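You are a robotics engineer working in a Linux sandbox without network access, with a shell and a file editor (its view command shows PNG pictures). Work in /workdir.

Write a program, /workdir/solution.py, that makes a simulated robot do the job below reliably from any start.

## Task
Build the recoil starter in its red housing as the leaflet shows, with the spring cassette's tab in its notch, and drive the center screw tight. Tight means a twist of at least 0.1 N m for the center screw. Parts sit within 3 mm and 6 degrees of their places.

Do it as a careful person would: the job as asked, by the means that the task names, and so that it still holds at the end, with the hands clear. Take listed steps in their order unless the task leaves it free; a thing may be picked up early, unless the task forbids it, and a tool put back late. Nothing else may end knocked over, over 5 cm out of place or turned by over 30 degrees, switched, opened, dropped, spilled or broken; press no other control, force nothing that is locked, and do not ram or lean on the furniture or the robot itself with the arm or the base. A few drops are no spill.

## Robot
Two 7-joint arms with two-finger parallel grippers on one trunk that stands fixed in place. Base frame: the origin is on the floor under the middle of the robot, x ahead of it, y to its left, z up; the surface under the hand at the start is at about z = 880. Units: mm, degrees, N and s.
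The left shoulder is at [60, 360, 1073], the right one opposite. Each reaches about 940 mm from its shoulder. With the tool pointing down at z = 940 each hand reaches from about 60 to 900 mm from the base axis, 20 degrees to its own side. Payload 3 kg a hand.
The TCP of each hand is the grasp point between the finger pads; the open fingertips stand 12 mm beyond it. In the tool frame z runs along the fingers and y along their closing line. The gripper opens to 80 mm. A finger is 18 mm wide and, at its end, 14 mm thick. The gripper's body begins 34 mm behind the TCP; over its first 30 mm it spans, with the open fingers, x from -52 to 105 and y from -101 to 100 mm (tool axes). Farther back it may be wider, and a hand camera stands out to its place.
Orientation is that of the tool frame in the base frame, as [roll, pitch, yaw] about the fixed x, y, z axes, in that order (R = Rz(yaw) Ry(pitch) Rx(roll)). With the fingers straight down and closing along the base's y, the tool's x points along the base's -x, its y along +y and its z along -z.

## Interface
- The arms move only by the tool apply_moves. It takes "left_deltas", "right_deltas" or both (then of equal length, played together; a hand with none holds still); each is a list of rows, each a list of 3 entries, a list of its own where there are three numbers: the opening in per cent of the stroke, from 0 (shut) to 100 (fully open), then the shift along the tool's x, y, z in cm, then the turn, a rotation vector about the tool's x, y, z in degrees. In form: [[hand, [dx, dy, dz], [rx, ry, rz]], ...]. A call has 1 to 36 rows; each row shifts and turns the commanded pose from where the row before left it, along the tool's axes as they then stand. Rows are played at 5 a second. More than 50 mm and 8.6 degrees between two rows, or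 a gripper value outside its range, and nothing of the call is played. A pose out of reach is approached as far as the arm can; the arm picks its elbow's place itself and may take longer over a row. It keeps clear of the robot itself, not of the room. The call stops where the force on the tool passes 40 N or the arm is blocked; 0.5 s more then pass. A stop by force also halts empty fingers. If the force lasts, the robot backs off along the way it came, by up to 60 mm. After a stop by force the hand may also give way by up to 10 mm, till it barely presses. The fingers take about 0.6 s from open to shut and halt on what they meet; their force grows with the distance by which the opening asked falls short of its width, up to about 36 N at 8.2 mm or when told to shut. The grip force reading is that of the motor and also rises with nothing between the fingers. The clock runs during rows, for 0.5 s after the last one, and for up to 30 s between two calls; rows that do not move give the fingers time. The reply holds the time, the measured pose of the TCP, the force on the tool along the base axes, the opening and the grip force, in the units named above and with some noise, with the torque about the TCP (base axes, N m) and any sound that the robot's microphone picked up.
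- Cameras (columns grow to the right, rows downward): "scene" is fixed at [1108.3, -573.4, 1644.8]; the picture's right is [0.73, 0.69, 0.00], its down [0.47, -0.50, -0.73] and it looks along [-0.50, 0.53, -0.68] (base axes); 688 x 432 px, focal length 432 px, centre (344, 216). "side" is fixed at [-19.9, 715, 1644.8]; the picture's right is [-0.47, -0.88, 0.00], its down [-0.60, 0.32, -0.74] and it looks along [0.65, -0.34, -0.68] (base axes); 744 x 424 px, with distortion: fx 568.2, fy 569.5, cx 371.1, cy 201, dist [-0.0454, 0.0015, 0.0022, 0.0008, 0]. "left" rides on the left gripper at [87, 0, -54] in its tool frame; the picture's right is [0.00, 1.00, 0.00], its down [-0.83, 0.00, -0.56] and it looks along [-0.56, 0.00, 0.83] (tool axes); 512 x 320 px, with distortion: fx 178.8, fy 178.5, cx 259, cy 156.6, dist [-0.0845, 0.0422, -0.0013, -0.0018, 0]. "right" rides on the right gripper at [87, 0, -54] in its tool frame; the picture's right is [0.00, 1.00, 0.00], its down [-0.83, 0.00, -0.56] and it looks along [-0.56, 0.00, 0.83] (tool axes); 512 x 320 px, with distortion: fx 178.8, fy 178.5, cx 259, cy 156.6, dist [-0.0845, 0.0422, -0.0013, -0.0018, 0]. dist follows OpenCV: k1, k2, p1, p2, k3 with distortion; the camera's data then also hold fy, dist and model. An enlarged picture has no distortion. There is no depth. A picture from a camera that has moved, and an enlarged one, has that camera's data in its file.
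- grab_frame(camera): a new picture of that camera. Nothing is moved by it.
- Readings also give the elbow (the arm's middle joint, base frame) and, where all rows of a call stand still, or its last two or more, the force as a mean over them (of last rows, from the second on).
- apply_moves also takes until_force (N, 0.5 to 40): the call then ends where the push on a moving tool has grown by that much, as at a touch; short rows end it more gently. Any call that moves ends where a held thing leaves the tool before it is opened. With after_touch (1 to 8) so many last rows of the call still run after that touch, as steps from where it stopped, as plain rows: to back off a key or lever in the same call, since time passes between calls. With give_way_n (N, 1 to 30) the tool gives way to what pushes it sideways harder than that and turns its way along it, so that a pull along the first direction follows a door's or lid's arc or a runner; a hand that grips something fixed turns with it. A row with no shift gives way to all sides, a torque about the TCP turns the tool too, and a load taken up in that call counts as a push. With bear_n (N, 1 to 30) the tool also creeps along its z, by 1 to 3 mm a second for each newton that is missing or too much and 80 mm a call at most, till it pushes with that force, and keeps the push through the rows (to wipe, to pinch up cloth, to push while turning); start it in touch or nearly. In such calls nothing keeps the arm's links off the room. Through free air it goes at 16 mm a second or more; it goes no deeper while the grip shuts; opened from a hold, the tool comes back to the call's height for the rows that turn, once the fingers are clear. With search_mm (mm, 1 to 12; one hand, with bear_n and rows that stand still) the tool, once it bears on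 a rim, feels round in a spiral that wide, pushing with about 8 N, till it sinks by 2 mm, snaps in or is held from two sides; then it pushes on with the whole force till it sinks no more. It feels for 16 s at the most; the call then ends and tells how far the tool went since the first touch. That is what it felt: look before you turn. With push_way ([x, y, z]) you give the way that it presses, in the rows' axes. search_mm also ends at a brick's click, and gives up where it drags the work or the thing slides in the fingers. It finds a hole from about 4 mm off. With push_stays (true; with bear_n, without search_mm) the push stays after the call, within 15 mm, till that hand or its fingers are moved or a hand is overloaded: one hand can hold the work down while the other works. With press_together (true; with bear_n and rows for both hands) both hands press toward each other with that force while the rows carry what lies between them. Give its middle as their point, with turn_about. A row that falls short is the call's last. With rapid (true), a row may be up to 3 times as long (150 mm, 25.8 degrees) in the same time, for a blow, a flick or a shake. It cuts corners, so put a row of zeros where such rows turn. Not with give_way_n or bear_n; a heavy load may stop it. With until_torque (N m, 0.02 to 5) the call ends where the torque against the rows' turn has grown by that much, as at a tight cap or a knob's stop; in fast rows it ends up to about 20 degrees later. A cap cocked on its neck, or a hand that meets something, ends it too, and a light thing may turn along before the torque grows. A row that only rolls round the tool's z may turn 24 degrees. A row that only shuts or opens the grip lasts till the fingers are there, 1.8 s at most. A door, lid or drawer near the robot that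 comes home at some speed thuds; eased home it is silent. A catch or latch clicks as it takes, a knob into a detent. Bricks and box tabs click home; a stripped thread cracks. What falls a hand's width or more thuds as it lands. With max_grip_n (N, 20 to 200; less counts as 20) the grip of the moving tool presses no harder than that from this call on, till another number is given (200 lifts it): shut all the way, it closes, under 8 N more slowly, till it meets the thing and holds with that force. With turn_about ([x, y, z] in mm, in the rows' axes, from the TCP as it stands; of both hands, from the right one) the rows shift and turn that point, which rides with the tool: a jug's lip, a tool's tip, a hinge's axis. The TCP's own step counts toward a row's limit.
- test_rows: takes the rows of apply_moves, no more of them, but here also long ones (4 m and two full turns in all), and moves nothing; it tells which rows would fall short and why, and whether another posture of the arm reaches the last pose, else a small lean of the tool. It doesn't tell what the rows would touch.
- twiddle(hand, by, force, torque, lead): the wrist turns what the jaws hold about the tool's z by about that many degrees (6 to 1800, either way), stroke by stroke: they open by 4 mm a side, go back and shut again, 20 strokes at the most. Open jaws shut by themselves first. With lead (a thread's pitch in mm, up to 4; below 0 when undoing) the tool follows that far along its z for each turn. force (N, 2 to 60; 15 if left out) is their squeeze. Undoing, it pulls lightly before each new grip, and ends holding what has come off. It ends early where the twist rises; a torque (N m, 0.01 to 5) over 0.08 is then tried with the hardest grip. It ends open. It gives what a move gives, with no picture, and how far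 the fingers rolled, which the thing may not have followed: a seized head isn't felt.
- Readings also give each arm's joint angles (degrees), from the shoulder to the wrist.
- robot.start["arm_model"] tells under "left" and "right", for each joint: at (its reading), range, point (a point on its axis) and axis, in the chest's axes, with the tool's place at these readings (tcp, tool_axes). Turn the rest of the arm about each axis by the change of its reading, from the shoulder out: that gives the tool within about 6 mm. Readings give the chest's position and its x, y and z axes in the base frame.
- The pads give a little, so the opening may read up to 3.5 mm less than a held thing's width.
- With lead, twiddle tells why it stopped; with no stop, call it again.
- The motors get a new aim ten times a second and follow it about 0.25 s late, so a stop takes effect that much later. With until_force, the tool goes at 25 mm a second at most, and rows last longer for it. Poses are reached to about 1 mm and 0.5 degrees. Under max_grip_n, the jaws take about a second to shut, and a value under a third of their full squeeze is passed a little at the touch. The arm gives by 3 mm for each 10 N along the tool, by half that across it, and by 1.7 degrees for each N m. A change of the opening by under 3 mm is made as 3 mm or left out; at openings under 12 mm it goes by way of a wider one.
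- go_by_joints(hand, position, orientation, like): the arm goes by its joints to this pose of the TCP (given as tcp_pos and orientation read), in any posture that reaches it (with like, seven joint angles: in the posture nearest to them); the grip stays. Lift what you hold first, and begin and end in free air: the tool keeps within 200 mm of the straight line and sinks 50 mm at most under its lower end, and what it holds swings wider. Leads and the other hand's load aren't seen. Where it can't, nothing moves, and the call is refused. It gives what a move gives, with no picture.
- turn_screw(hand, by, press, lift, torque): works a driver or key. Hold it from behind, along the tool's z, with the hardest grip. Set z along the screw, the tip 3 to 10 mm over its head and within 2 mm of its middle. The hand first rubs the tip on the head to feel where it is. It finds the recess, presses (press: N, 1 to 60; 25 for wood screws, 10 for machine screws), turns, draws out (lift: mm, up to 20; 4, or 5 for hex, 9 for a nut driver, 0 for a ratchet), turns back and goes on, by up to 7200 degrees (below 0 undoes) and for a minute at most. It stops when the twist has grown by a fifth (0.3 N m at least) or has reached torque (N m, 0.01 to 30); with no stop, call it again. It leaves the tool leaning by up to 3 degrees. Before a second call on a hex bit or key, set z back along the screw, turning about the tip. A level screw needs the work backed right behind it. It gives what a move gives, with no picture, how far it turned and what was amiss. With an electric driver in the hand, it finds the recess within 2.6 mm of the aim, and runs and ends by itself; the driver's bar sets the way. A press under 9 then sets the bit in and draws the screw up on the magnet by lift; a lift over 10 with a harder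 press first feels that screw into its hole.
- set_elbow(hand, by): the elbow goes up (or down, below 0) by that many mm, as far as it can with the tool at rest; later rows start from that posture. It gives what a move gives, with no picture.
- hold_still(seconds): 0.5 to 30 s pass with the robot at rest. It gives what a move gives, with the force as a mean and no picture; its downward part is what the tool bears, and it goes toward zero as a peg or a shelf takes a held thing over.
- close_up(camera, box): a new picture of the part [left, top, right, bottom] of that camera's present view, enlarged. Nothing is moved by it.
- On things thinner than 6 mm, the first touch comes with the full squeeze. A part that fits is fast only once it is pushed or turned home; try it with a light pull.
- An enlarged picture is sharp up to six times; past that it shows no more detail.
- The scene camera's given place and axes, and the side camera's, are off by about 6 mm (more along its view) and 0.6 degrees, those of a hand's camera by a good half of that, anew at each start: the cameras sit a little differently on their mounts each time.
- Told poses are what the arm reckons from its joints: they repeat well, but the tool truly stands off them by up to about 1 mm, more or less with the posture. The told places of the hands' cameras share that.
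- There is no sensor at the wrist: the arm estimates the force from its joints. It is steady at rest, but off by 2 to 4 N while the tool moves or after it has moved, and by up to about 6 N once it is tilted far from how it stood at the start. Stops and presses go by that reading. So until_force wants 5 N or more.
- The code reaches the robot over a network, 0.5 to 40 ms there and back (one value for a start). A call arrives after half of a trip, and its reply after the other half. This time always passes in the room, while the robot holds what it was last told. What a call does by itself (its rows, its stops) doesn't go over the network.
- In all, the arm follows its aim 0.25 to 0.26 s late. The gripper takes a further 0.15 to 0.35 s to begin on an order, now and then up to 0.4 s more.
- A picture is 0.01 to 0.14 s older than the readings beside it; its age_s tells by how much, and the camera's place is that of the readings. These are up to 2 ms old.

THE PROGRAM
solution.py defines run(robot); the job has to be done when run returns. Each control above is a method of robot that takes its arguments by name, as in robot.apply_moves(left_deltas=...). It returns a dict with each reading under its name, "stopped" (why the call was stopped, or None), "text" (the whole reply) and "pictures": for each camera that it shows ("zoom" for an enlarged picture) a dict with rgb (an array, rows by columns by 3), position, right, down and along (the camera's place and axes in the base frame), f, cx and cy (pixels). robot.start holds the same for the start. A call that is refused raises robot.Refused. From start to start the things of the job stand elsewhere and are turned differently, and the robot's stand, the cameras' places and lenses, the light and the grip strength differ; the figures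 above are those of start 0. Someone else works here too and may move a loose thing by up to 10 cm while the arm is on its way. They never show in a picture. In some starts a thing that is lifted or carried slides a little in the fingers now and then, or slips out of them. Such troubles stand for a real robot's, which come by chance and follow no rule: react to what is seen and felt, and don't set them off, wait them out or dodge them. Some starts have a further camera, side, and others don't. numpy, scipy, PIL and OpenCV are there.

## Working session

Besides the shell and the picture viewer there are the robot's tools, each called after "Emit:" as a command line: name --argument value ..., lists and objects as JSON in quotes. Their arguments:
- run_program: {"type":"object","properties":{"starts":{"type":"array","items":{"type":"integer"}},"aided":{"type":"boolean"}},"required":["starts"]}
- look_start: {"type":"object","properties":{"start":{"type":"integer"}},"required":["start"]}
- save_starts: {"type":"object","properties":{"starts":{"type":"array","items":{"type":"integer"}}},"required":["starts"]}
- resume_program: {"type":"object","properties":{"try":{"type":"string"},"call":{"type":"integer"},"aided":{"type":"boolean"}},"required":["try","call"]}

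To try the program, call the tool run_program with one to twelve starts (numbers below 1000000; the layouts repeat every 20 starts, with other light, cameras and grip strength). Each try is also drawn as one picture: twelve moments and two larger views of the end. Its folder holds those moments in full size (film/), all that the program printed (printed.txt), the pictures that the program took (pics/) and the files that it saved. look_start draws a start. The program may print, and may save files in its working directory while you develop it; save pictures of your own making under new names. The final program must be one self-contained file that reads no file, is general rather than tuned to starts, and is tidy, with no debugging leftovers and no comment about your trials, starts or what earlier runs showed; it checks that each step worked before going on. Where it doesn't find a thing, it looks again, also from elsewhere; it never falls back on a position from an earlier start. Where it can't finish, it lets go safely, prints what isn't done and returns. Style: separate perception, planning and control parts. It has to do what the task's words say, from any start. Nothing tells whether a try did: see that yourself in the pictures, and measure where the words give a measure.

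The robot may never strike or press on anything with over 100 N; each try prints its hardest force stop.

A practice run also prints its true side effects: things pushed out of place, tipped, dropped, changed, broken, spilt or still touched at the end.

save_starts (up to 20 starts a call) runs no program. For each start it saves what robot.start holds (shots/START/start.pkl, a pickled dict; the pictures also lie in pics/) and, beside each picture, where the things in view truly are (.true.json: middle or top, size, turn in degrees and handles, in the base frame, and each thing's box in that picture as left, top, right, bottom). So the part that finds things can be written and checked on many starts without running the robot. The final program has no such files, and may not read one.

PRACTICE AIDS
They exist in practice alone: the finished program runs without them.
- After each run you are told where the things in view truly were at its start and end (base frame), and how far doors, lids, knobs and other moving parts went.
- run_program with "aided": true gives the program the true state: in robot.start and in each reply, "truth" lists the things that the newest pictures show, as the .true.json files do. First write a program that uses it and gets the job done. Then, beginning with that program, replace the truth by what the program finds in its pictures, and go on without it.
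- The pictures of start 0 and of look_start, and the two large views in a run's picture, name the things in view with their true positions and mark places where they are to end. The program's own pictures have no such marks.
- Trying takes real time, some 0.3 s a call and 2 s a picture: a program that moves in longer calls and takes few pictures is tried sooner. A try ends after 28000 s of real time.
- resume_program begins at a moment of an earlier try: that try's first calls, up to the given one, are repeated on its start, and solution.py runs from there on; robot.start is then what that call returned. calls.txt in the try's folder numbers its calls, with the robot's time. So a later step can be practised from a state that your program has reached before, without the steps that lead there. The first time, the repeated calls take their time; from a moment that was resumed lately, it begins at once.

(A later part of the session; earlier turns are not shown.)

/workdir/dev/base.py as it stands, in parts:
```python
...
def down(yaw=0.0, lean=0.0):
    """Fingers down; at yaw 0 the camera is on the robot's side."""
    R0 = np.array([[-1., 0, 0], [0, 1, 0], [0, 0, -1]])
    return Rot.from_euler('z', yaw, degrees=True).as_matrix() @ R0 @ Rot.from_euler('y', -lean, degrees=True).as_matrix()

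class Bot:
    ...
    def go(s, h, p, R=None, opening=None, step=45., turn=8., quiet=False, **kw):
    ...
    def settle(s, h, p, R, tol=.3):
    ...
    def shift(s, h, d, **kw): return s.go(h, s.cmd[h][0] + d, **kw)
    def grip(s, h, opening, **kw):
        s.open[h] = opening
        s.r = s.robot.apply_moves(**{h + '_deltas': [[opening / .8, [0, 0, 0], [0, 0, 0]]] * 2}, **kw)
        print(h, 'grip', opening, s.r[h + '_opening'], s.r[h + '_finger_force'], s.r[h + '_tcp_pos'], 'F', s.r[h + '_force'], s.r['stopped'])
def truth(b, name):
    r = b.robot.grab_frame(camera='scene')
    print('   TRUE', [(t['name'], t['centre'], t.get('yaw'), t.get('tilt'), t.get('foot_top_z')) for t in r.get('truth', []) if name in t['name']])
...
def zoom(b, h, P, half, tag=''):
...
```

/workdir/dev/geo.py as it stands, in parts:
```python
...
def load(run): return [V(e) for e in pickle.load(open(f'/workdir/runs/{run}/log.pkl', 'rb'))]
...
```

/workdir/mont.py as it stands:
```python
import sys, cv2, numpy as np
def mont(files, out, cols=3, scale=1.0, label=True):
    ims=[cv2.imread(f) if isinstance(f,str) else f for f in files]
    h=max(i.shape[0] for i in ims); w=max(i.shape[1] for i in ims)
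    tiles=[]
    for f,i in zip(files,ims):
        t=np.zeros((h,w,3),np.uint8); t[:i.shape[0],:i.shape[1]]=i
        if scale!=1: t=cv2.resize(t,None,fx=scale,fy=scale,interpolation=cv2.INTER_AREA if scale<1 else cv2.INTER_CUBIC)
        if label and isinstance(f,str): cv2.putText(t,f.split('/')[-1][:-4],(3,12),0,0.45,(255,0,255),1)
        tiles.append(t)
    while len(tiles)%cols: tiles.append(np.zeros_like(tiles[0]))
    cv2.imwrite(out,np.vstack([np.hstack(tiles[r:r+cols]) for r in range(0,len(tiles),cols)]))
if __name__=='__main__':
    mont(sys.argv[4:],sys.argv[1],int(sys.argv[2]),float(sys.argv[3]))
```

View /workdir/pics/a.png

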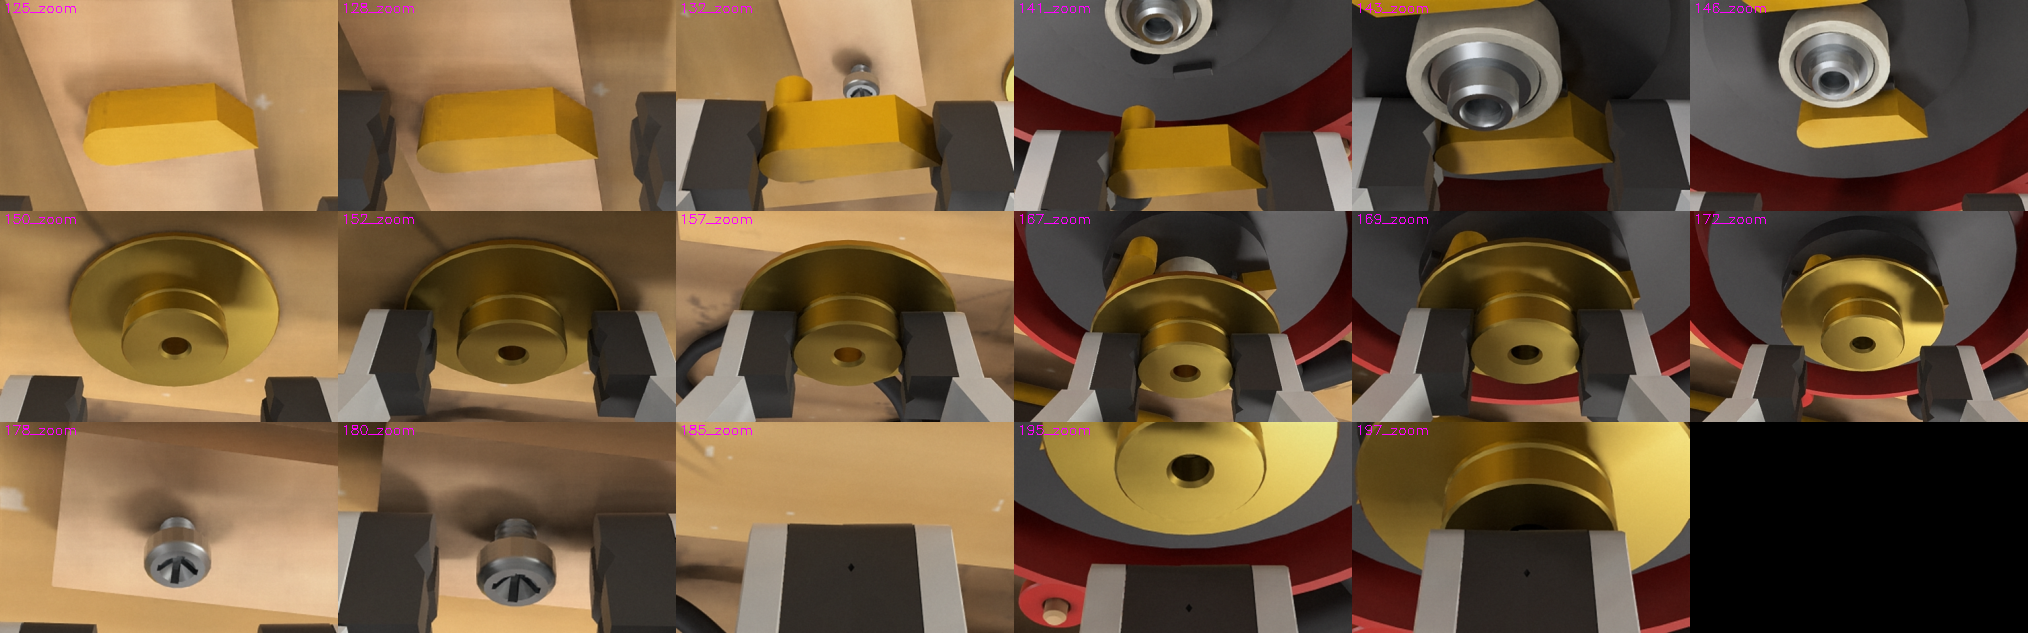

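```bash
cd /workdir; ls; ls dev runs; cat dev/base.py; cat dev/carry.py; cat dev/e5.py
```

```text
dev
mont.py
pics
runs
shots
solution.py
start0
dev:
base.py
cal0.pkl
carry.py
e1.py
e2.py
e3.py
e4.py
e5.py
g1.py
g2.py
g3.py
g4.py
geo.py

runs:
002_start2
003_start0
004_start0
005_start0
006_start0
007_start0
import numpy as np, cv2, pickle, time
from scipy.spatial.transform import Rotation as Rot

def down(yaw=0.0, lean=0.0):
    """Fingers down; at yaw 0 the camera is on the robot's side."""
    R0 = np.array([[-1., 0, 0], [0, 1, 0], [0, 0, -1]])
    return Rot.from_euler('z', yaw, degrees=True).as_matrix() @ R0 @ Rot.from_euler('y', -lean, degrees=True).as_matrix()

class Bot:
    def __init__(s, robot):
        s.robot = robot; s.r = robot.start
        s.open = {h: s.r[h + '_opening'] for h in ('left', 'right')}
        s.cmd = {h: s.pose(h) for h in ('left', 'right')}
    def pose(s, h):
        return np.array(s.r[h + '_tcp_pos'], float), Rot.from_euler('xyz', s.r[h + '_orientation'], degrees=True).as_matrix()
    def rows(s, h, p, R, step=45., turn=8., n=None):
        p0, R0 = s.cmd[h]
        rv = Rot.from_matrix(R0.T @ R).as_rotvec(degrees=True)
        n = n or max(1, int(np.ceil(max(np.linalg.norm(p - p0) / step, np.linalg.norm(rv) / turn))))
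        out = []
        for i in range(n):
            Ri = R0 @ Rot.from_rotvec(rv * i / n, degrees=True).as_matrix()
            out.append([min(100., s.open[h] / .8), list(map(float, Ri.T @ (p - p0) / n / 10)), list(map(float, rv / n))])
        return out
    def go(s, h, p, R=None, opening=None, step=45., turn=8., quiet=False, **kw):
        if opening is not None: s.open[h] = opening
        p = np.array(p, float)
        if R is None: R = s.cmd[h][1]
        rows = s.rows(h, p, R, step, turn)
        for k in range(0, len(rows), 36):
            s.r = s.robot.apply_moves(**{h + '_deltas': rows[k:k + 36]}, **kw)
            if s.r['stopped']: break
        q, Q = s.pose(h)
        s.cmd[h] = (p, R)
        if s.r['stopped'] or np.linalg.norm(q - p) > 4: s.cmd[h] = (q, R if np.degrees(Rot.from_matrix(Q @ R.T).magnitude()) < 1 else Q)
        if not quiet: print(h, 'go', p.round(1), 'err', (q - p).round(1), Rot.from_matrix(Q @ R.T).as_rotvec(degrees=True).round(1), 'F', s.r[h + '_force'], 'M', s.r[h + '_moment'], 'o', s.r[h + '_opening'], s.r['stopped'], s.r.get('sound', ''))
        return s.r
    def settle(s, h, p, R, tol=.3):
        p = np.array(p, float); s.go(h, p, R, step=15, quiet=True)
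        for k in range(6):
            e = p - s.pose(h)[0]
            if np.hypot(*e[:2]) < tol: break
            c = s.cmd[h][0] + .7 * e * [1, 1, 0]
            rows = s.rows(h, c + [0, 0, 3], R); s.cmd[h] = (c + [0, 0, 3], R); rows += s.rows(h, c, R); s.cmd[h] = (c, R)
            s.r = s.robot.apply_moves(**{h + '_deltas': rows})
        print(h, 'settled', k, (s.pose(h)[0] - p).round(1), 'cmd-p', (s.cmd[h][0] - p).round(1))
    def shift(s, h, d, **kw): return s.go(h, s.cmd[h][0] + d, **kw)
    def grip(s, h, opening, **kw):
        s.open[h] = opening
        s.r = s.robot.apply_moves(**{h + '_deltas': [[opening / .8, [0, 0, 0], [0, 0, 0]]] * 2}, **kw)
        print(h, 'grip', opening, s.r[h + '_opening'], s.r[h + '_finger_force'], s.r[h + '_tcp_pos'], 'F', s.r[h + '_force'], s.r['stopped'])
def truth(b, name):
    r = b.robot.grab_frame(camera='scene')
    print('   TRUE', [(t['name'], t['centre'], t.get('yaw'), t.get('tilt'), t.get('foot_top_z')) for t in r.get('truth', []) if name in t['name']])
def project(c, P):
    d = np.asarray(P, float) - c['position']
    x, y, z = d @ c['right'], d @ c['down'], d @ c['along']
    x, y = x / z, y / z
    if c.get('dist') is not None:
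        k1, k2, p1, p2, k3 = c['dist']; r2 = x * x + y * y; g = 1 + k1 * r2 + k2 * r2 * r2 + k3 * r2 ** 3
        x, y = x * g + 2 * p1 * x * y + p2 * (r2 + 2 * x * x), y * g + p1 * (r2 + 2 * y * y) + 2 * p2 * x * y
    return np.stack([c['cx'] + c['f'] * x, c['cy'] + c.get('fy', c['f']) * y], -1)

LOG = []
def camera(b, h):
    p, R = b.pose(h); a = np.arcsin(.5628)
    return dict(position=p + R @ [86.6, 0, -53.6], right=R[:, 1], down=R @ [-np.cos(a), 0, -np.sin(a)], along=R @ [-np.sin(a), 0, np.cos(a)], f=178.8, cx=259., cy=156.6, dist=[-0.0845, 0.0422, -0.0013, -0.0018, 0])
def zoom(b, h, P, half, tag=''):
    c = camera(b, h)
    u, v = project(c, P); w = max(26.7, min(159, half / np.linalg.norm(np.array(P) - c['position']) * c['f']))
    u = np.clip(u, w * 1.6, 512 - w * 1.6); v = np.clip(v, w, 320 - w)
    box = [int(u - w * 1.6), int(v - w), int(u + w * 1.6), int(v + w)]
    r = b.robot.close_up(camera=h, box=box)
    z = r['pictures']['zoom']
    LOG.append(dict(pic=z, hand=h, tag=tag, P=P, read={k: v for k, v in r.items() if k != 'pictures'}, last={k: v for k, v in b.r.items() if k != 'pictures'}))
    pickle.dump(LOG, open('log.pkl', 'wb'))
    return z
def tcp_for(tip, R): return np.array(tip, float) - R[:, 2] * 12
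def carry(b, h, name, src, yaw0, dst, yaw1, lean, width, high, half, kw={}):
    R0, R1 = down(yaw0, lean), down(yaw1, lean)
    p0, p1 = tcp_for(src, R0), tcp_for(dst, R1)
    b.go(h, [p0[0], p0[1], max(high, b.cmd[h][0][2])], R0, opening=width + 12)
    b.settle(h, p0 + [0, 0, 22], R0)
    zoom(b, h, src, half, name + ' before')
    b.shift(h, [0, 0, -22], step=5, until_force=8)
    zoom(b, h, src, half, name + ' around')
    b.grip(h, 0, **kw)
    b.shift(h, [0, 0, 16], step=5)
    b.go(h, [p0[0], p0[1], high])
    p, R = b.pose(h); zoom(b, h, p + R[:, 2] * 12, half, name + ' held')
    b.go(h, (b.cmd[h][0] + [p1[0], p1[1], high]) / 2, down((yaw0 + yaw1) / 2, lean), step=25); b.go(h, [p1[0], p1[1], high], R1, step=25)
    b.settle(h, [p1[0], p1[1], high], R1)
    p, R = b.pose(h); zoom(b, h, p + R[:, 2] * 20, half * 1.2, name + ' over')
    b.shift(h, [0, 0, p1[2] - 1.5 - high], step=3, until_force=7)
    print('   seat error', (b.pose(h)[0] - p1).round(1))
    zoom(b, h, dst, half, name + ' in')
    if name == 'screw': return
    b.grip(h, width + 8)
    b.go(h, [p1[0], p1[1], high], step=10)
    zoom(b, h, dst, half * 1.3, name + ' after')
    truth(b, name)
def run(robot):
    b = Bot(robot); h = 'right'
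    a = np.radians(-10); mid = np.array([np.cos(a), np.sin(a), 0]) * 10.7
    b.go(h, [770, -150, 975], down(-10))
    carry(b, h, 'pawl', np.array([762.4, -220, 904.5]) + mid, -100, np.array([776, -1.0, 929.5]) - mid, 80, 0, 30.4, 968, 20)
    print(b.r['text'])
    carry(b, h, 'plate', [840, -300, 893], 10, [768, -19.6, 941], 25, 0, 26, 966, 28)
    carry(b, h, 'screw', [768, -270, 906], 10, [768, -19.6, 950], 25, 0, 10, 982, 14)
    print(b.r['text'])
    truth(b, 'screw')
    b.r = robot.hold_still(seconds=.5)
```

```bash
cd /workdir; ls runs/007_start0 runs/007_start0/film runs/007_start0/pics; cat runs/007_start0/printed.txt | tail -40; tail -30 runs/007_start0/calls.txt | cut -c1-250
```

```text
runs/007_start0:
calls.txt
film
film.png
log.pkl
pics
printed.txt
solution.py

runs/007_start0/film:
00_0s.png
01_17s.png
02_31s.png
03_47s.png
04_65s.png
05_76s.png
06_94s.png
07_104s.png
08_124s.png
09_144s.png
10_160s.png
11_174s.png

runs/007_start0/pics:
125_zoom.json
125_zoom.png
128_zoom.json
128_zoom.png
132_zoom.json
132_zoom.png
141_zoom.json
141_zoom.png
143_zoom.json
143_zoom.png
146_zoom.json
146_zoom.png
147_scene.json
147_scene.png
150_zoom.json
150_zoom.png
152_zoom.json
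152_zoom.png
157_zoom.json
157_zoom.png
167_zoom.json
167_zoom.png
169_zoom.json
169_zoom.png
172_zoom.json
172_zoom.png
173_scene.json
173_scene.png
178_zoom.json
178_zoom.png
180_zoom.json
180_zoom.png
185_zoom.json
185_zoom.png
195_zoom.json
195_zoom.png
197_zoom.json
197_zoom.png
198_scene.json
198_scene.png
right go [ 804.  -159.8  966. ] err [ 0.5 -0.8 -1. ] [ 0.  -0.1 -0.5] F [0.2, -0.7, -1.6] M [0.11, -0.03, 0.1] o 25.0 None 
right go [768.  -19.6 966. ] err [ 1.4  0.  -0.4] [ 0.2 -0.  -0.3] F [0.1, 0.2, -2.5] M [-0.09, -0.02, 0.04] o 25.0 None 
right settled 5 [-0.1 -0.2 -0.2] cmd-p [-1.3 -0.6  0. ]
right go [766.7 -20.2 951.5] err [0.7 0.6 1.1] [ 0.2 -0.  -0.3] F [-0.4, 0.0, 1.3] M [-0.02, 0.07, 0.22] o 25.0 None 
   seat error [-0.6  0.  -0.4]
right grip 34 34.1 0.4 [767.4, -19.6, 952.5] F [-0.1, 0.8, 2.1] None
right go [768.  -19.6 966. ] err [ 0.8  0.6 -0.2] [ 0.3 -0.1 -0.3] F [-0.2, 0.4, -0.6] M [-0.08, -0.02, 0.02] o 34.1 None 
   TRUE [('friction plate', [768.0, -20.0, 943.0], -75.0, 0, [937.0, 948.0])]
right go [ 768. -270.  982.] err [ 0.   1.2 -1.6] [ 0.7 -0.1 -0.3] F [-0.5, 1.0, -1.8] M [-0.27, 0.1, 0.05] o 22.1 None 
right settled 2 [-0.1  0.  -1.5] cmd-p [-0.5 -0.8  0. ]
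right go [ 767.5 -270.8  918. ] err [-0.   0.9 -1.5] [ 0.5 -0.  -0.3] F [0.4, -0.2, 0.0] M [0.07, -0.03, 0.16] o 22.1 None 
right grip 0 9.6 36.3 [767.5, -269.9, 916.4] F [0.4, -0.2, 0.1] None
right go [ 767.5 -270.8  934. ] err [ 0.1  1.  -1.2] [ 0.5 -0.  -0.3] F [-0.3, -0.3, -1.9] M [0.06, 0.04, -0.01] o 0.0 stopped in row 4 (right hand): the held thing left the tool; the commanded pose is now the measured one 
right go [ 768. -270.  982.] err [-0.2 -0.6  0.7] [ 0.5 -0.  -0.3] F [0.7, 0.3, -0.8] M [-0.12, -0.01, 0.01] o 0.0 None 
right go [ 768.  -144.8  982. ] err [ 0.8 -1.1  1.3] [ 0.4  0.1 -0.5] F [0.1, -1.0, -0.7] M [0.21, -0.05, -0.02] o 0.0 None 
right go [768.  -19.6 982. ] err [ 1.4 -0.4  2. ] [ 0.5  0.1 -0.2] F [-0.2, -0.3, -1.1] M [0.02, 0.01, 0.05] o 0.0 None 
right settled 5 [ 0.2 -0.1  1.8] cmd-p [-1.3  0.5  0. ]
right go [766.7 -19.1 960.5] err [ 1.8 -0.3  2.2] [ 0.5  0.1 -0.3] F [0.1, -0.2, -0.4] M [-0.04, 0.02, 0.17] o 0.0 None 
   seat error [0.5 0.2 0.7]
time_s: 172.5
left_tcp_pos: [599.9, 248.6, 1048.7]
left_orientation: [-179.9, 0.0, 179.9]
left_force: [0.9, 0.4, 0.0]
left_moment: [-0.01, 0.05, -0.06]
left_opening: 64.5
left_finger_force: 0.0
left_joint angles: [11.0, 1.9, 0.6, 119.7, 0.1, 58.4, 11.5]
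left_elbow: [151.1, 341.0, 1385.8]
right_tcp_pos: [768.5, -19.4, 962.7]
right_orientation: [179.5, 0.1, -155.3]
right_force: [0.1, -0.2, -0.4]
right_moment: [-0.04, 0.02, 0.17]
right_opening: 0.0
right_finger_force: 28.2
right_joint angles: [20.6, 54.9, 9.8, 50.4, -7.8, 75.1, 3.6]
right_elbow: [340.9, -239.2, 1187.9]
right joints allow a turn about the tool's z of: [120.0, -220.0]
chest position: [-0.1, -0.1, 1073.0]
chest axes: [[1.0, 0.0, 0.0], [0.0, 1.0, 0.0], [0.0, 0.0, 1.0]]
   TRUE [('cross screwdriver', [694.0, -248.0, 904.0], -90.0, 0, [889.0, 920.0])]
144 149.2 s apply_moves
145 149.2 s close_up
146 150.3 s apply_moves
147 151.2 s apply_moves
148 151.2 s close_up
149 151.3 s grab_frame
150 153.0 s apply_moves
151 154.1 s apply_moves
152 155.0 s apply_moves
153 155.9 s apply_moves
154 156.0 s close_up
155 157.5 s apply_moves
156 157.5 s close_up
157 158.8 s apply_moves
158 160.3 s apply_moves
159 161.4 s apply_moves
160 161.4 s close_up
161 163.2 s apply_moves
162 165.0 s apply_moves
163 165.8 s apply_moves
164 166.7 s apply_moves
165 167.6 s apply_moves
166 168.5 s apply_moves
167 169.4 s apply_moves
168 170.3 s apply_moves
169 170.4 s close_up
170 172.5 s apply_moves
171 172.5 s close_up
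172 172.5 s grab_frame
173 173.6 s hold_still
```

```bash
cd /workdir; python3 mont.py /tmp/m.png 3 1 runs/007_start0/pics/178_zoom.png runs/007_start0/pics/180_zoom.png runs/007_start0/pics/185_zoom.png runs/007_start0/pics/198_scene.png runs/007_start0/film/10_160s.png runs/007_start0/film/11_174s.png; cat shots/0/pics/000_scene.true.json | python3 -c "
import json,sys
d=json.load(sys.stdin)
for t in (d if isinstance(d,list) else d.get('things',d)): print(t)"
```

```text
{'name': 'spring cassette', 'centre': [785.0, 268.0, 894.0], 'size': [56.0, 66.0, 10.0], 'yaw': -35.0, 'tilt': 0, 'foot_top_z': [889.0, 899.0], 'box': [466, 199, 493, 216]}
{'name': 'rope reel', 'centre': [768.0, 162.0, 902.0], 'size': [116.0, 116.0, 26.0], 'yaw': -70.0, 'tilt': 0, 'foot_top_z': [889.0, 915.0], 'box': [426, 207, 475, 244]}
{'name': 'starter pawl', 'centre': [772.0, -172.0, 902.0], 'size': [9.0, 30.0, 17.0], 'yaw': -90.0, 'tilt': 0, 'foot_top_z': [894.0, 911.0], 'box': [354, 299, 365, 312]}
{'name': 'starter pawl', 'centre': [772.0, -220.0, 902.0], 'size': [9.0, 30.0, 17.0], 'yaw': -90.0, 'tilt': 0, 'foot_top_z': [894.0, 911.0], 'box': [338, 314, 348, 327]}
{'name': 'friction collar', 'centre': [838.0, -210.0, 894.0], 'size': [23.0, 23.0, 10.0], 'yaw': -90.0, 'tilt': 0, 'foot_top_z': [889.0, 899.0], 'box': [366, 335, 378, 348]}
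{'name': 'friction plate', 'centre': [840.0, -300.0, 894.0], 'size': [54.0, 54.0, 11.0], 'yaw': -90.0, 'tilt': 0, 'foot_top_z': [889.0, 900.0], 'box': [325, 361, 355, 390]}
{'name': 'cross screwdriver', 'centre': [694.0, -248.0, 904.0], 'size': [204.0, 34.0, 31.0], 'yaw': -90.0, 'tilt': 0, 'foot_top_z': [889.0, 920.0], 'handles': [[694.0, -191.0, 904.0]], 'box': [267, 272, 345, 342]}
{'name': 'starter housing', 'centre': [777.0, -1.0, 915.0], 'size': [200.0, 169.0, 52.0], 'yaw': -90.0, 'tilt': 0, 'foot_top_z': [889.0, 941.0], 'box': [366, 229, 460, 294]}
{'name': 'starter job board', 'centre': [768.0, -20.0, 903.0], 'size': [690.0, 224.0, 47.0], 'yaw': -90.0, 'tilt': 0, 'foot_top_z': [880.0, 927.0], 'box': [250, 178, 524, 419]}
```

View /tmp/m.png

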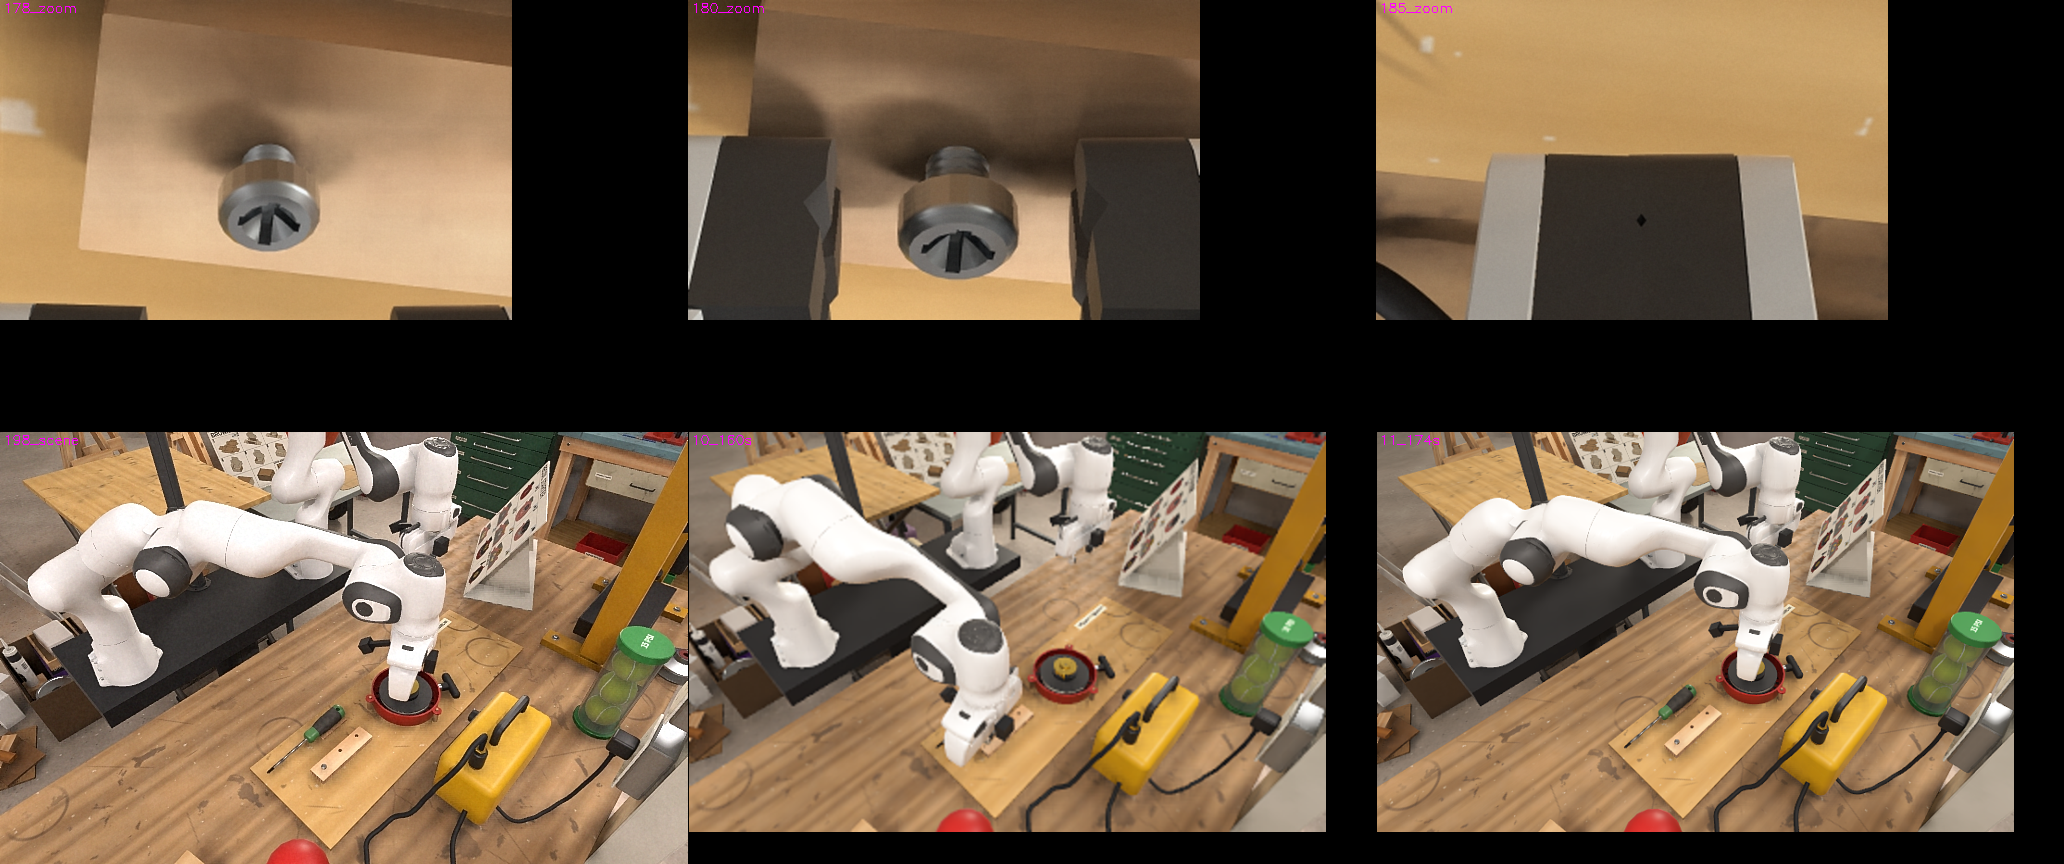

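View /workdir/runs/007_start0/film.png

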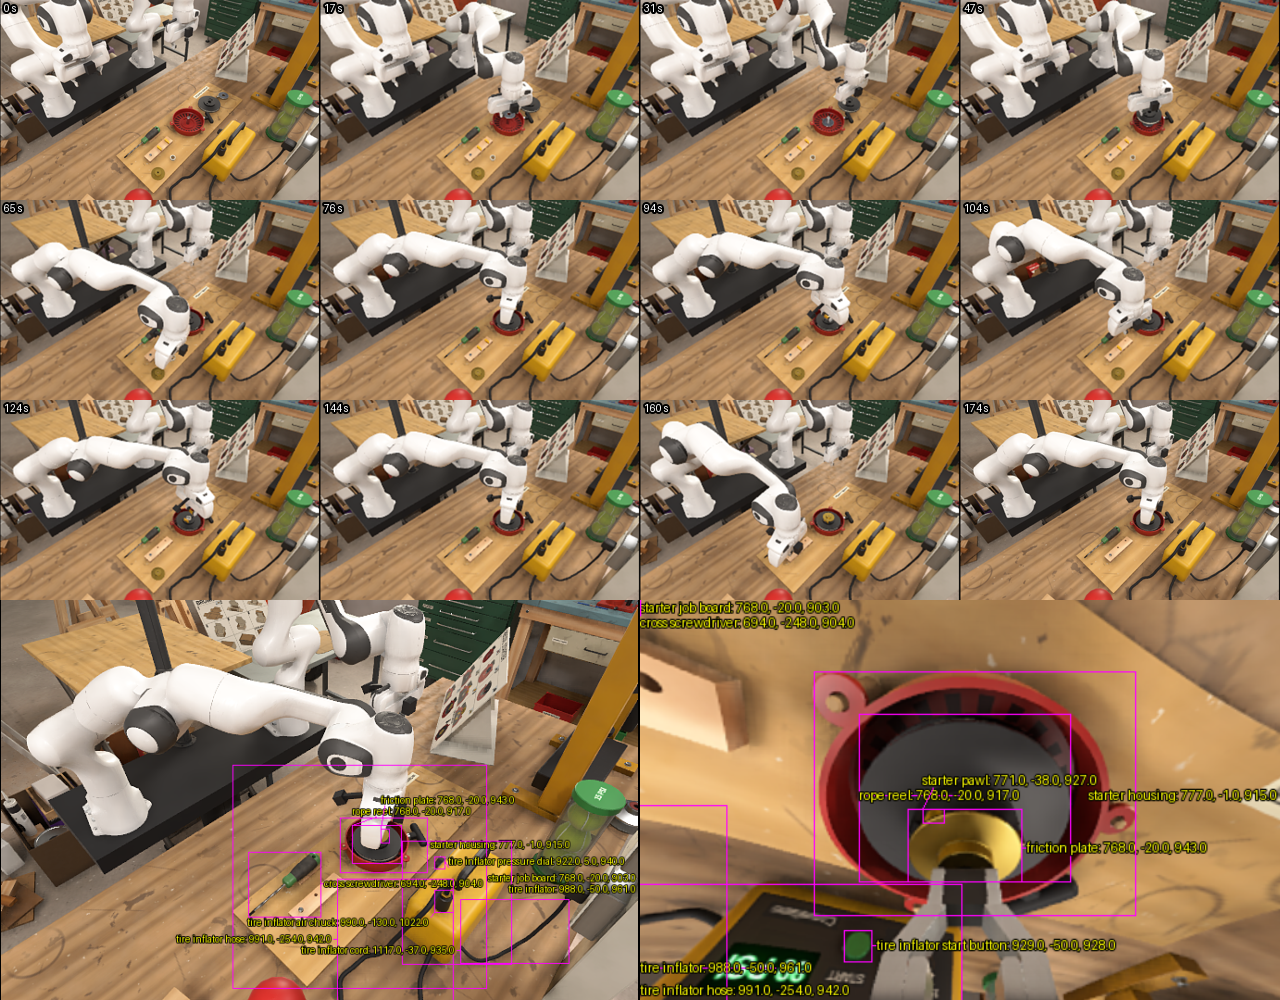

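```bash
cd /workdir; cat > dev/e6.py <<'EOF'
def run(robot):
    b = Bot(robot); h = 'right'
    print(b.r['text'])
    S = np.array([768, -270, 908.])
    b.shift(h, [0, 0, -1.5], step=5, until_force=8)
    zoom(b, h, S, 14, 'around')
    b.grip(h, 0)
    zoom(b, h, S, 14, 'shut')
    for k in range(7):
        b.shift(h, [0, 0, 3], step=1)
        zoom(b, h, S + [0, 0, 3 * k], 14, 'lift')
        if b.r['stopped']: break
    print(b.r['text'])
EOF
cat dev/base.py dev/e6.py > solution.py
```

```text
(no output)
```

Emit:
resume_program --try "runs/007_start0" --call 155 --aided true

```text
start 0: the program ran to its end; ended at 166 s after 18 calls; force stops 0; side effects: wj rs screw is still touched; picture: runs/008_start0/film.png
truly, at the start (base frame, mm): spring cassette middle [785.0, 268.0, 894.0], turned -35.0 degrees; rope reel middle [768.0, 162.0, 902.0], turned -70.0 degrees; starter pawl middle [772.0, -172.0, 902.0], turned -90.0 degrees; starter pawl middle [772.0, -220.0, 902.0], turned -90.0 degrees; friction collar middle [838.0, -210.0, 894.0], turned -90.0 degrees; friction plate middle [840.0, -300.0, 894.0], turned -90.0 degrees; cross screwdriver middle [694.0, -248.0, 904.0], turned -90.0 degrees; starter housing middle [777.0, -1.0, 915.0], turned -90.0 degrees; starter job board middle [768.0, -20.0, 903.0], turned -90.0 degrees
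truly, at the end (base frame, mm): rope reel middle [768.0, -19.0, 917.0], turned -90.0 degrees; starter pawl middle [771.0, -38.0, 927.0], turned -90.0 degrees; starter pawl middle [766.0, -1.0, 927.0], turned 90.0 degrees; friction collar middle [768.0, -19.0, 932.0], turned -77.0 degrees; friction plate middle [768.0, -20.0, 943.0], turned -76.0 degrees; center screw middle [768.0, -270.0, 923.0], turned -90.0 degrees; cross screwdriver middle [694.0, -248.0, 904.0], turned -90.0 degrees; tire inflator hose middle [991.0, -254.0, 942.0]; starter job board middle [768.0, -20.0, 903.0], turned -90.0 degrees; starter housing middle [777.0, -1.0, 915.0], turned -90.0 degrees; tire inflator start button middle [929.0, -50.0, 928.0], slid to -0.0 (shut 0.0, open 4.0); tire inflator air chuck middle [990.0, -130.0, 1022.0], turned -90.0 degrees; tire inflator middle [988.0, -50.0, 961.0], turned -90.0 degrees; tire inflator pressure dial middle [922.0, 5.0, 940.0], turned to 0.0 degrees (shut 0.0, open 120.0); maple block middle [770.0, -590.0, 915.0], turned 100.0 degrees; spanners drawer middle [580.0, -480.0, 670.0], slid to 0.0 (shut 0.0, open 352.0)
truly, parts that move: tire inflator pressure dial turns from 0 (shut) to 120 (open) degrees: 0 at the start, 0 to 0 on the way, 0 at the end; tire inflator start button slides from 0 (shut) to 4 (open) mm: -0 at the start, -0 to -0 on the way, -0 at the end; locks drawer slides from 0 (shut) to 352 (open) mm: 0 at the start, 0 to 0 on the way, 0 at the end; spanners drawer slides from 0 (shut) to 352 (open) mm: 0 at the start, 0 to 0 on the way, 0 at the end
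time_s: 156.1
left_tcp_pos: [599.8, 249.0, 1048.7]
left_orientation: [-179.9, 0.0, 179.9]
left_force: [0.6, 0.0, 0.2]
left_moment: [-0.02, 0.09, -0.02]
left_opening: 64.5
left_finger_force: 0.2
left_joint angles: [11.0, 1.8, 0.6, 119.7, 0.1, 58.4, 11.4]
left_elbow: [151.1, 341.0, 1385.8]
right_tcp_pos: [767.6, -269.7, 916.2]
right_orientation: [179.9, 0.0, -170.0]
right_force: [-0.6, 0.8, -1.3]
right_moment: [-0.27, -0.01, 0.18]
right_opening: 21.8
right_finger_force: 0.1
right_joint angles: [2.8, 38.6, 5.7, 85.6, -4.1, 56.1, -0.5]
right_elbow: [320.0, -338.9, 1269.1]
right joints allow a turn about the tool's z of: [130.0, -230.0]
chest position: [-0.1, -0.1, 1073.0]
chest axes: [[1.0, 0.0, 0.0], [0.0, 1.0, 0.0], [0.0, 0.0, 1.0]]
right go [ 767.6 -269.7  914.7] err [0.2 0.  0.4] [0. 0. 0.] F [0.2, 0.7, -1.2] M [-0.22, 0.05, 0.14] o 21.8 None 
right grip 0 9.6 35.9 [767.8, -269.7, 915.0] F [0.4, 0.7, -1.1] None
right go [ 767.6 -269.7  917.7] err [0.  0.  0.2] [0. 0. 0.] F [0.9, 0.2, -2.6] M [-0.18, 0.09, 0.02] o 9.6 None 
right go [ 767.6 -269.7  920.7] err [ 0.   0.1 -0.1] [0. 0. 0.] F [0.4, 0.4, -3.2] M [-0.15, 0.14, -0.01] o 9.6 None 
right go [ 767.6 -269.7  923.7] err [ 0.1 -0.3  0.1] [0. 0. 0.] F [1.3, 0.3, -2.4] M [-0.16, 0.17, -0.06] o 9.6 None 
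right go [ 767.6 -269.7  926.7] err [ 0.1 -0.1  0.1] [0. 0. 0.] F [1.6, 0.2, -2.9] M [-0.1, 0.27, -0.05] o 9.6 None 
right go [ 767.6 -269.7  929.7] err [ 0.3 -0.1  0. ] [0. 0. 0.] F [1.0, 0.3, -2.3] M [-0.09, 0.28, 0.02] o 9.6 None 
right go [ 767.6 -269.7  932.7] err [-0.2 -0.5  1. ] [0. 0. 0.] F [0.0, -0.7, -1.6] M [0.01, 0.2, 0.02] o 9.6 None 
right go [ 767.6 -269.7  935.7] err [-0.1 -0.4  0.7] [0. 0. 0.] F [-0.2, 0.3, -1.7] M [-0.1, 0.15, 0.01] o 9.6 None 
time_s: 166.2
left_tcp_pos: [599.7, 249.0, 1048.7]
left_orientation: [-179.9, 0.0, 179.9]
left_force: [0.6, 0.0, 0.2]
left_moment: [0.03, 0.11, -0.02]
left_opening: 64.5
left_finger_force: 0.0
left_joint angles: [11.0, 1.8, 0.6, 119.7, 0.1, 58.4, 11.4]
left_elbow: [151.1, 341.0, 1385.8]
right_tcp_pos: [767.5, -270.1, 936.4]
right_orientation: [179.9, 0.0, -170.0]
right_force: [-0.2, 0.3, -1.7]
right_moment: [-0.1, 0.15, 0.01]
right_opening: 9.6
right_finger_force: 35.9
right_joint angles: [2.7, 37.0, 5.8, 85.0, -4.0, 58.1, -0.7]
right_elbow: [315.0, -339.8, 1276.0]
right joints allow a turn about the tool's z of: [130.0, -230.0]
chest position: [-0.1, -0.1, 1073.0]
chest axes: [[1.0, 0.0, 0.0], [0.0, 1.0, 0.0], [0.0, 0.0, 1.0]]
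```

```bash
cd /workdir; python3 mont.py /tmp/m.png 3 1 $(ls runs/008_start0/pics/*zoom.png | tail -9)
```

```text
(no output)
```

View /tmp/m.png

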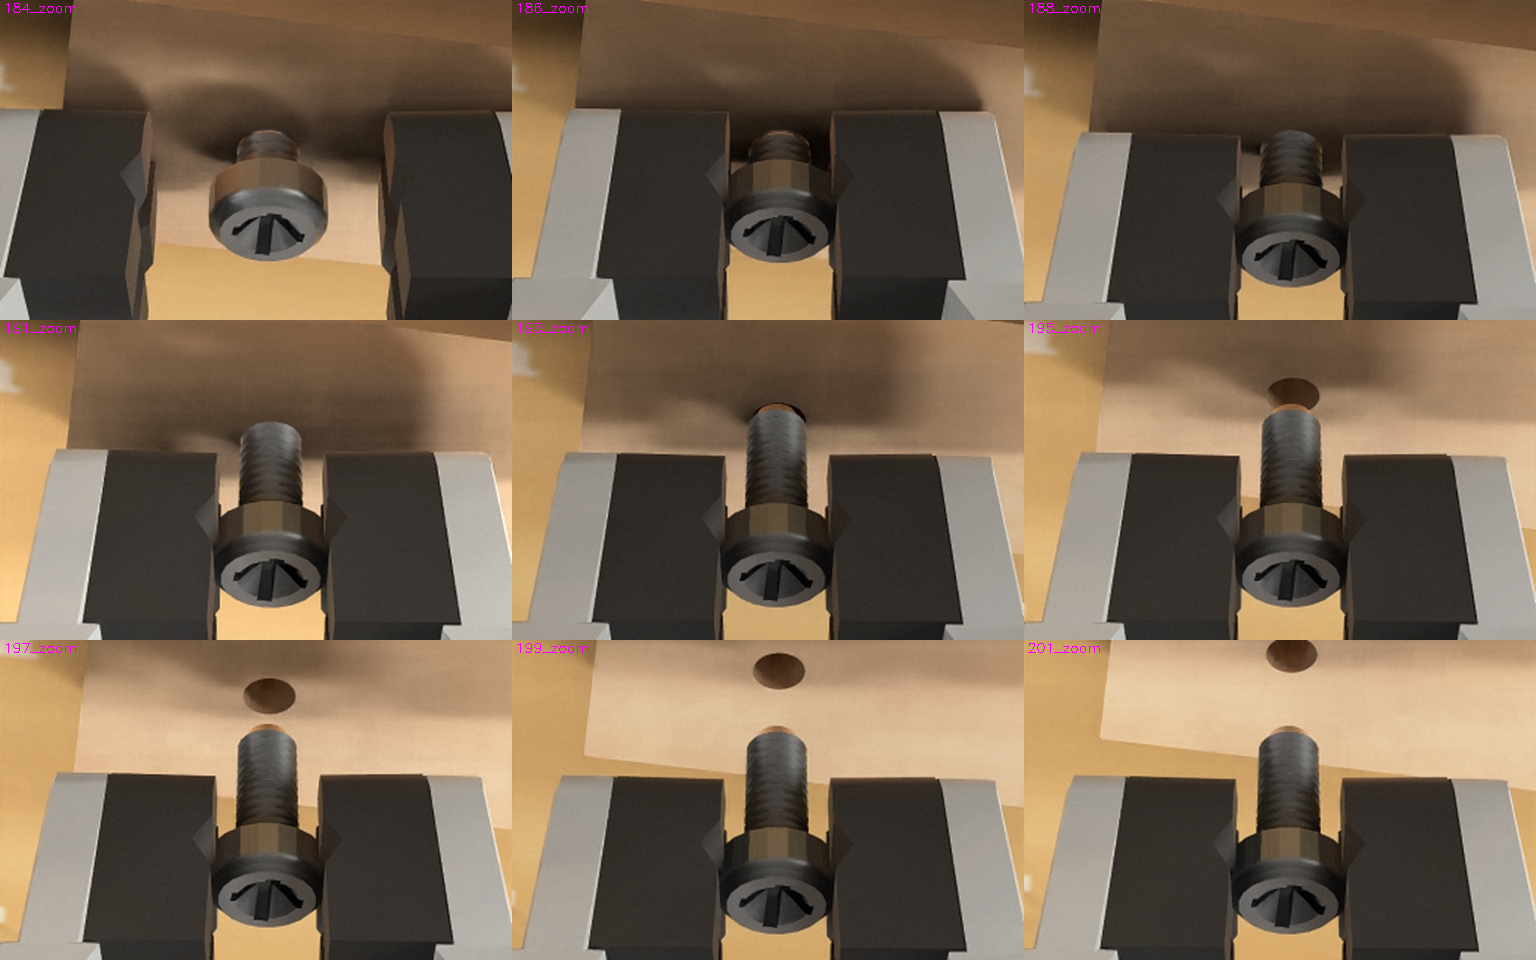

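```bash
cd /workdir; tail -3 runs/008_start0/calls.txt; cat > dev/e7.py <<'EOF'
def say(r): print('   |', ' / '.join(l for l in r['text'].split('\n') if not l.startswith(('left_', 'chest', 'right_elbow', 'right_joint'))))
def run(robot):
    b = Bot(robot); h = 'right'
    b.open[h] = 0
    p, R = b.cmd[h]
    b.go(h, [p[0], p[1], 982], step=15)
    b.go(h, [768, -19.6, 982], down(25), step=25)
    b.settle(h, [768, -19.6, 978], down(25))
    S = np.array([768, -19.6, 955.])
    zoom(b, h, S, 18, 'over')
    b.shift(h, [0, 0, -18], step=2, until_force=6)
    zoom(b, h, S, 18, 'in')
    truth(b, 'screw')
    for k in range(6):
        b.r = robot.twiddle(hand=h, by=720, lead=1., force=15)
        say(b.r)
        zoom(b, h, S, 18, 'tw')
        truth(b, 'center screw')
EOF
cat dev/base.py dev/e7.py > solution.py
```

```text
171 165.1 s close_up
172 166.2 s apply_moves
173 166.2 s close_up
```

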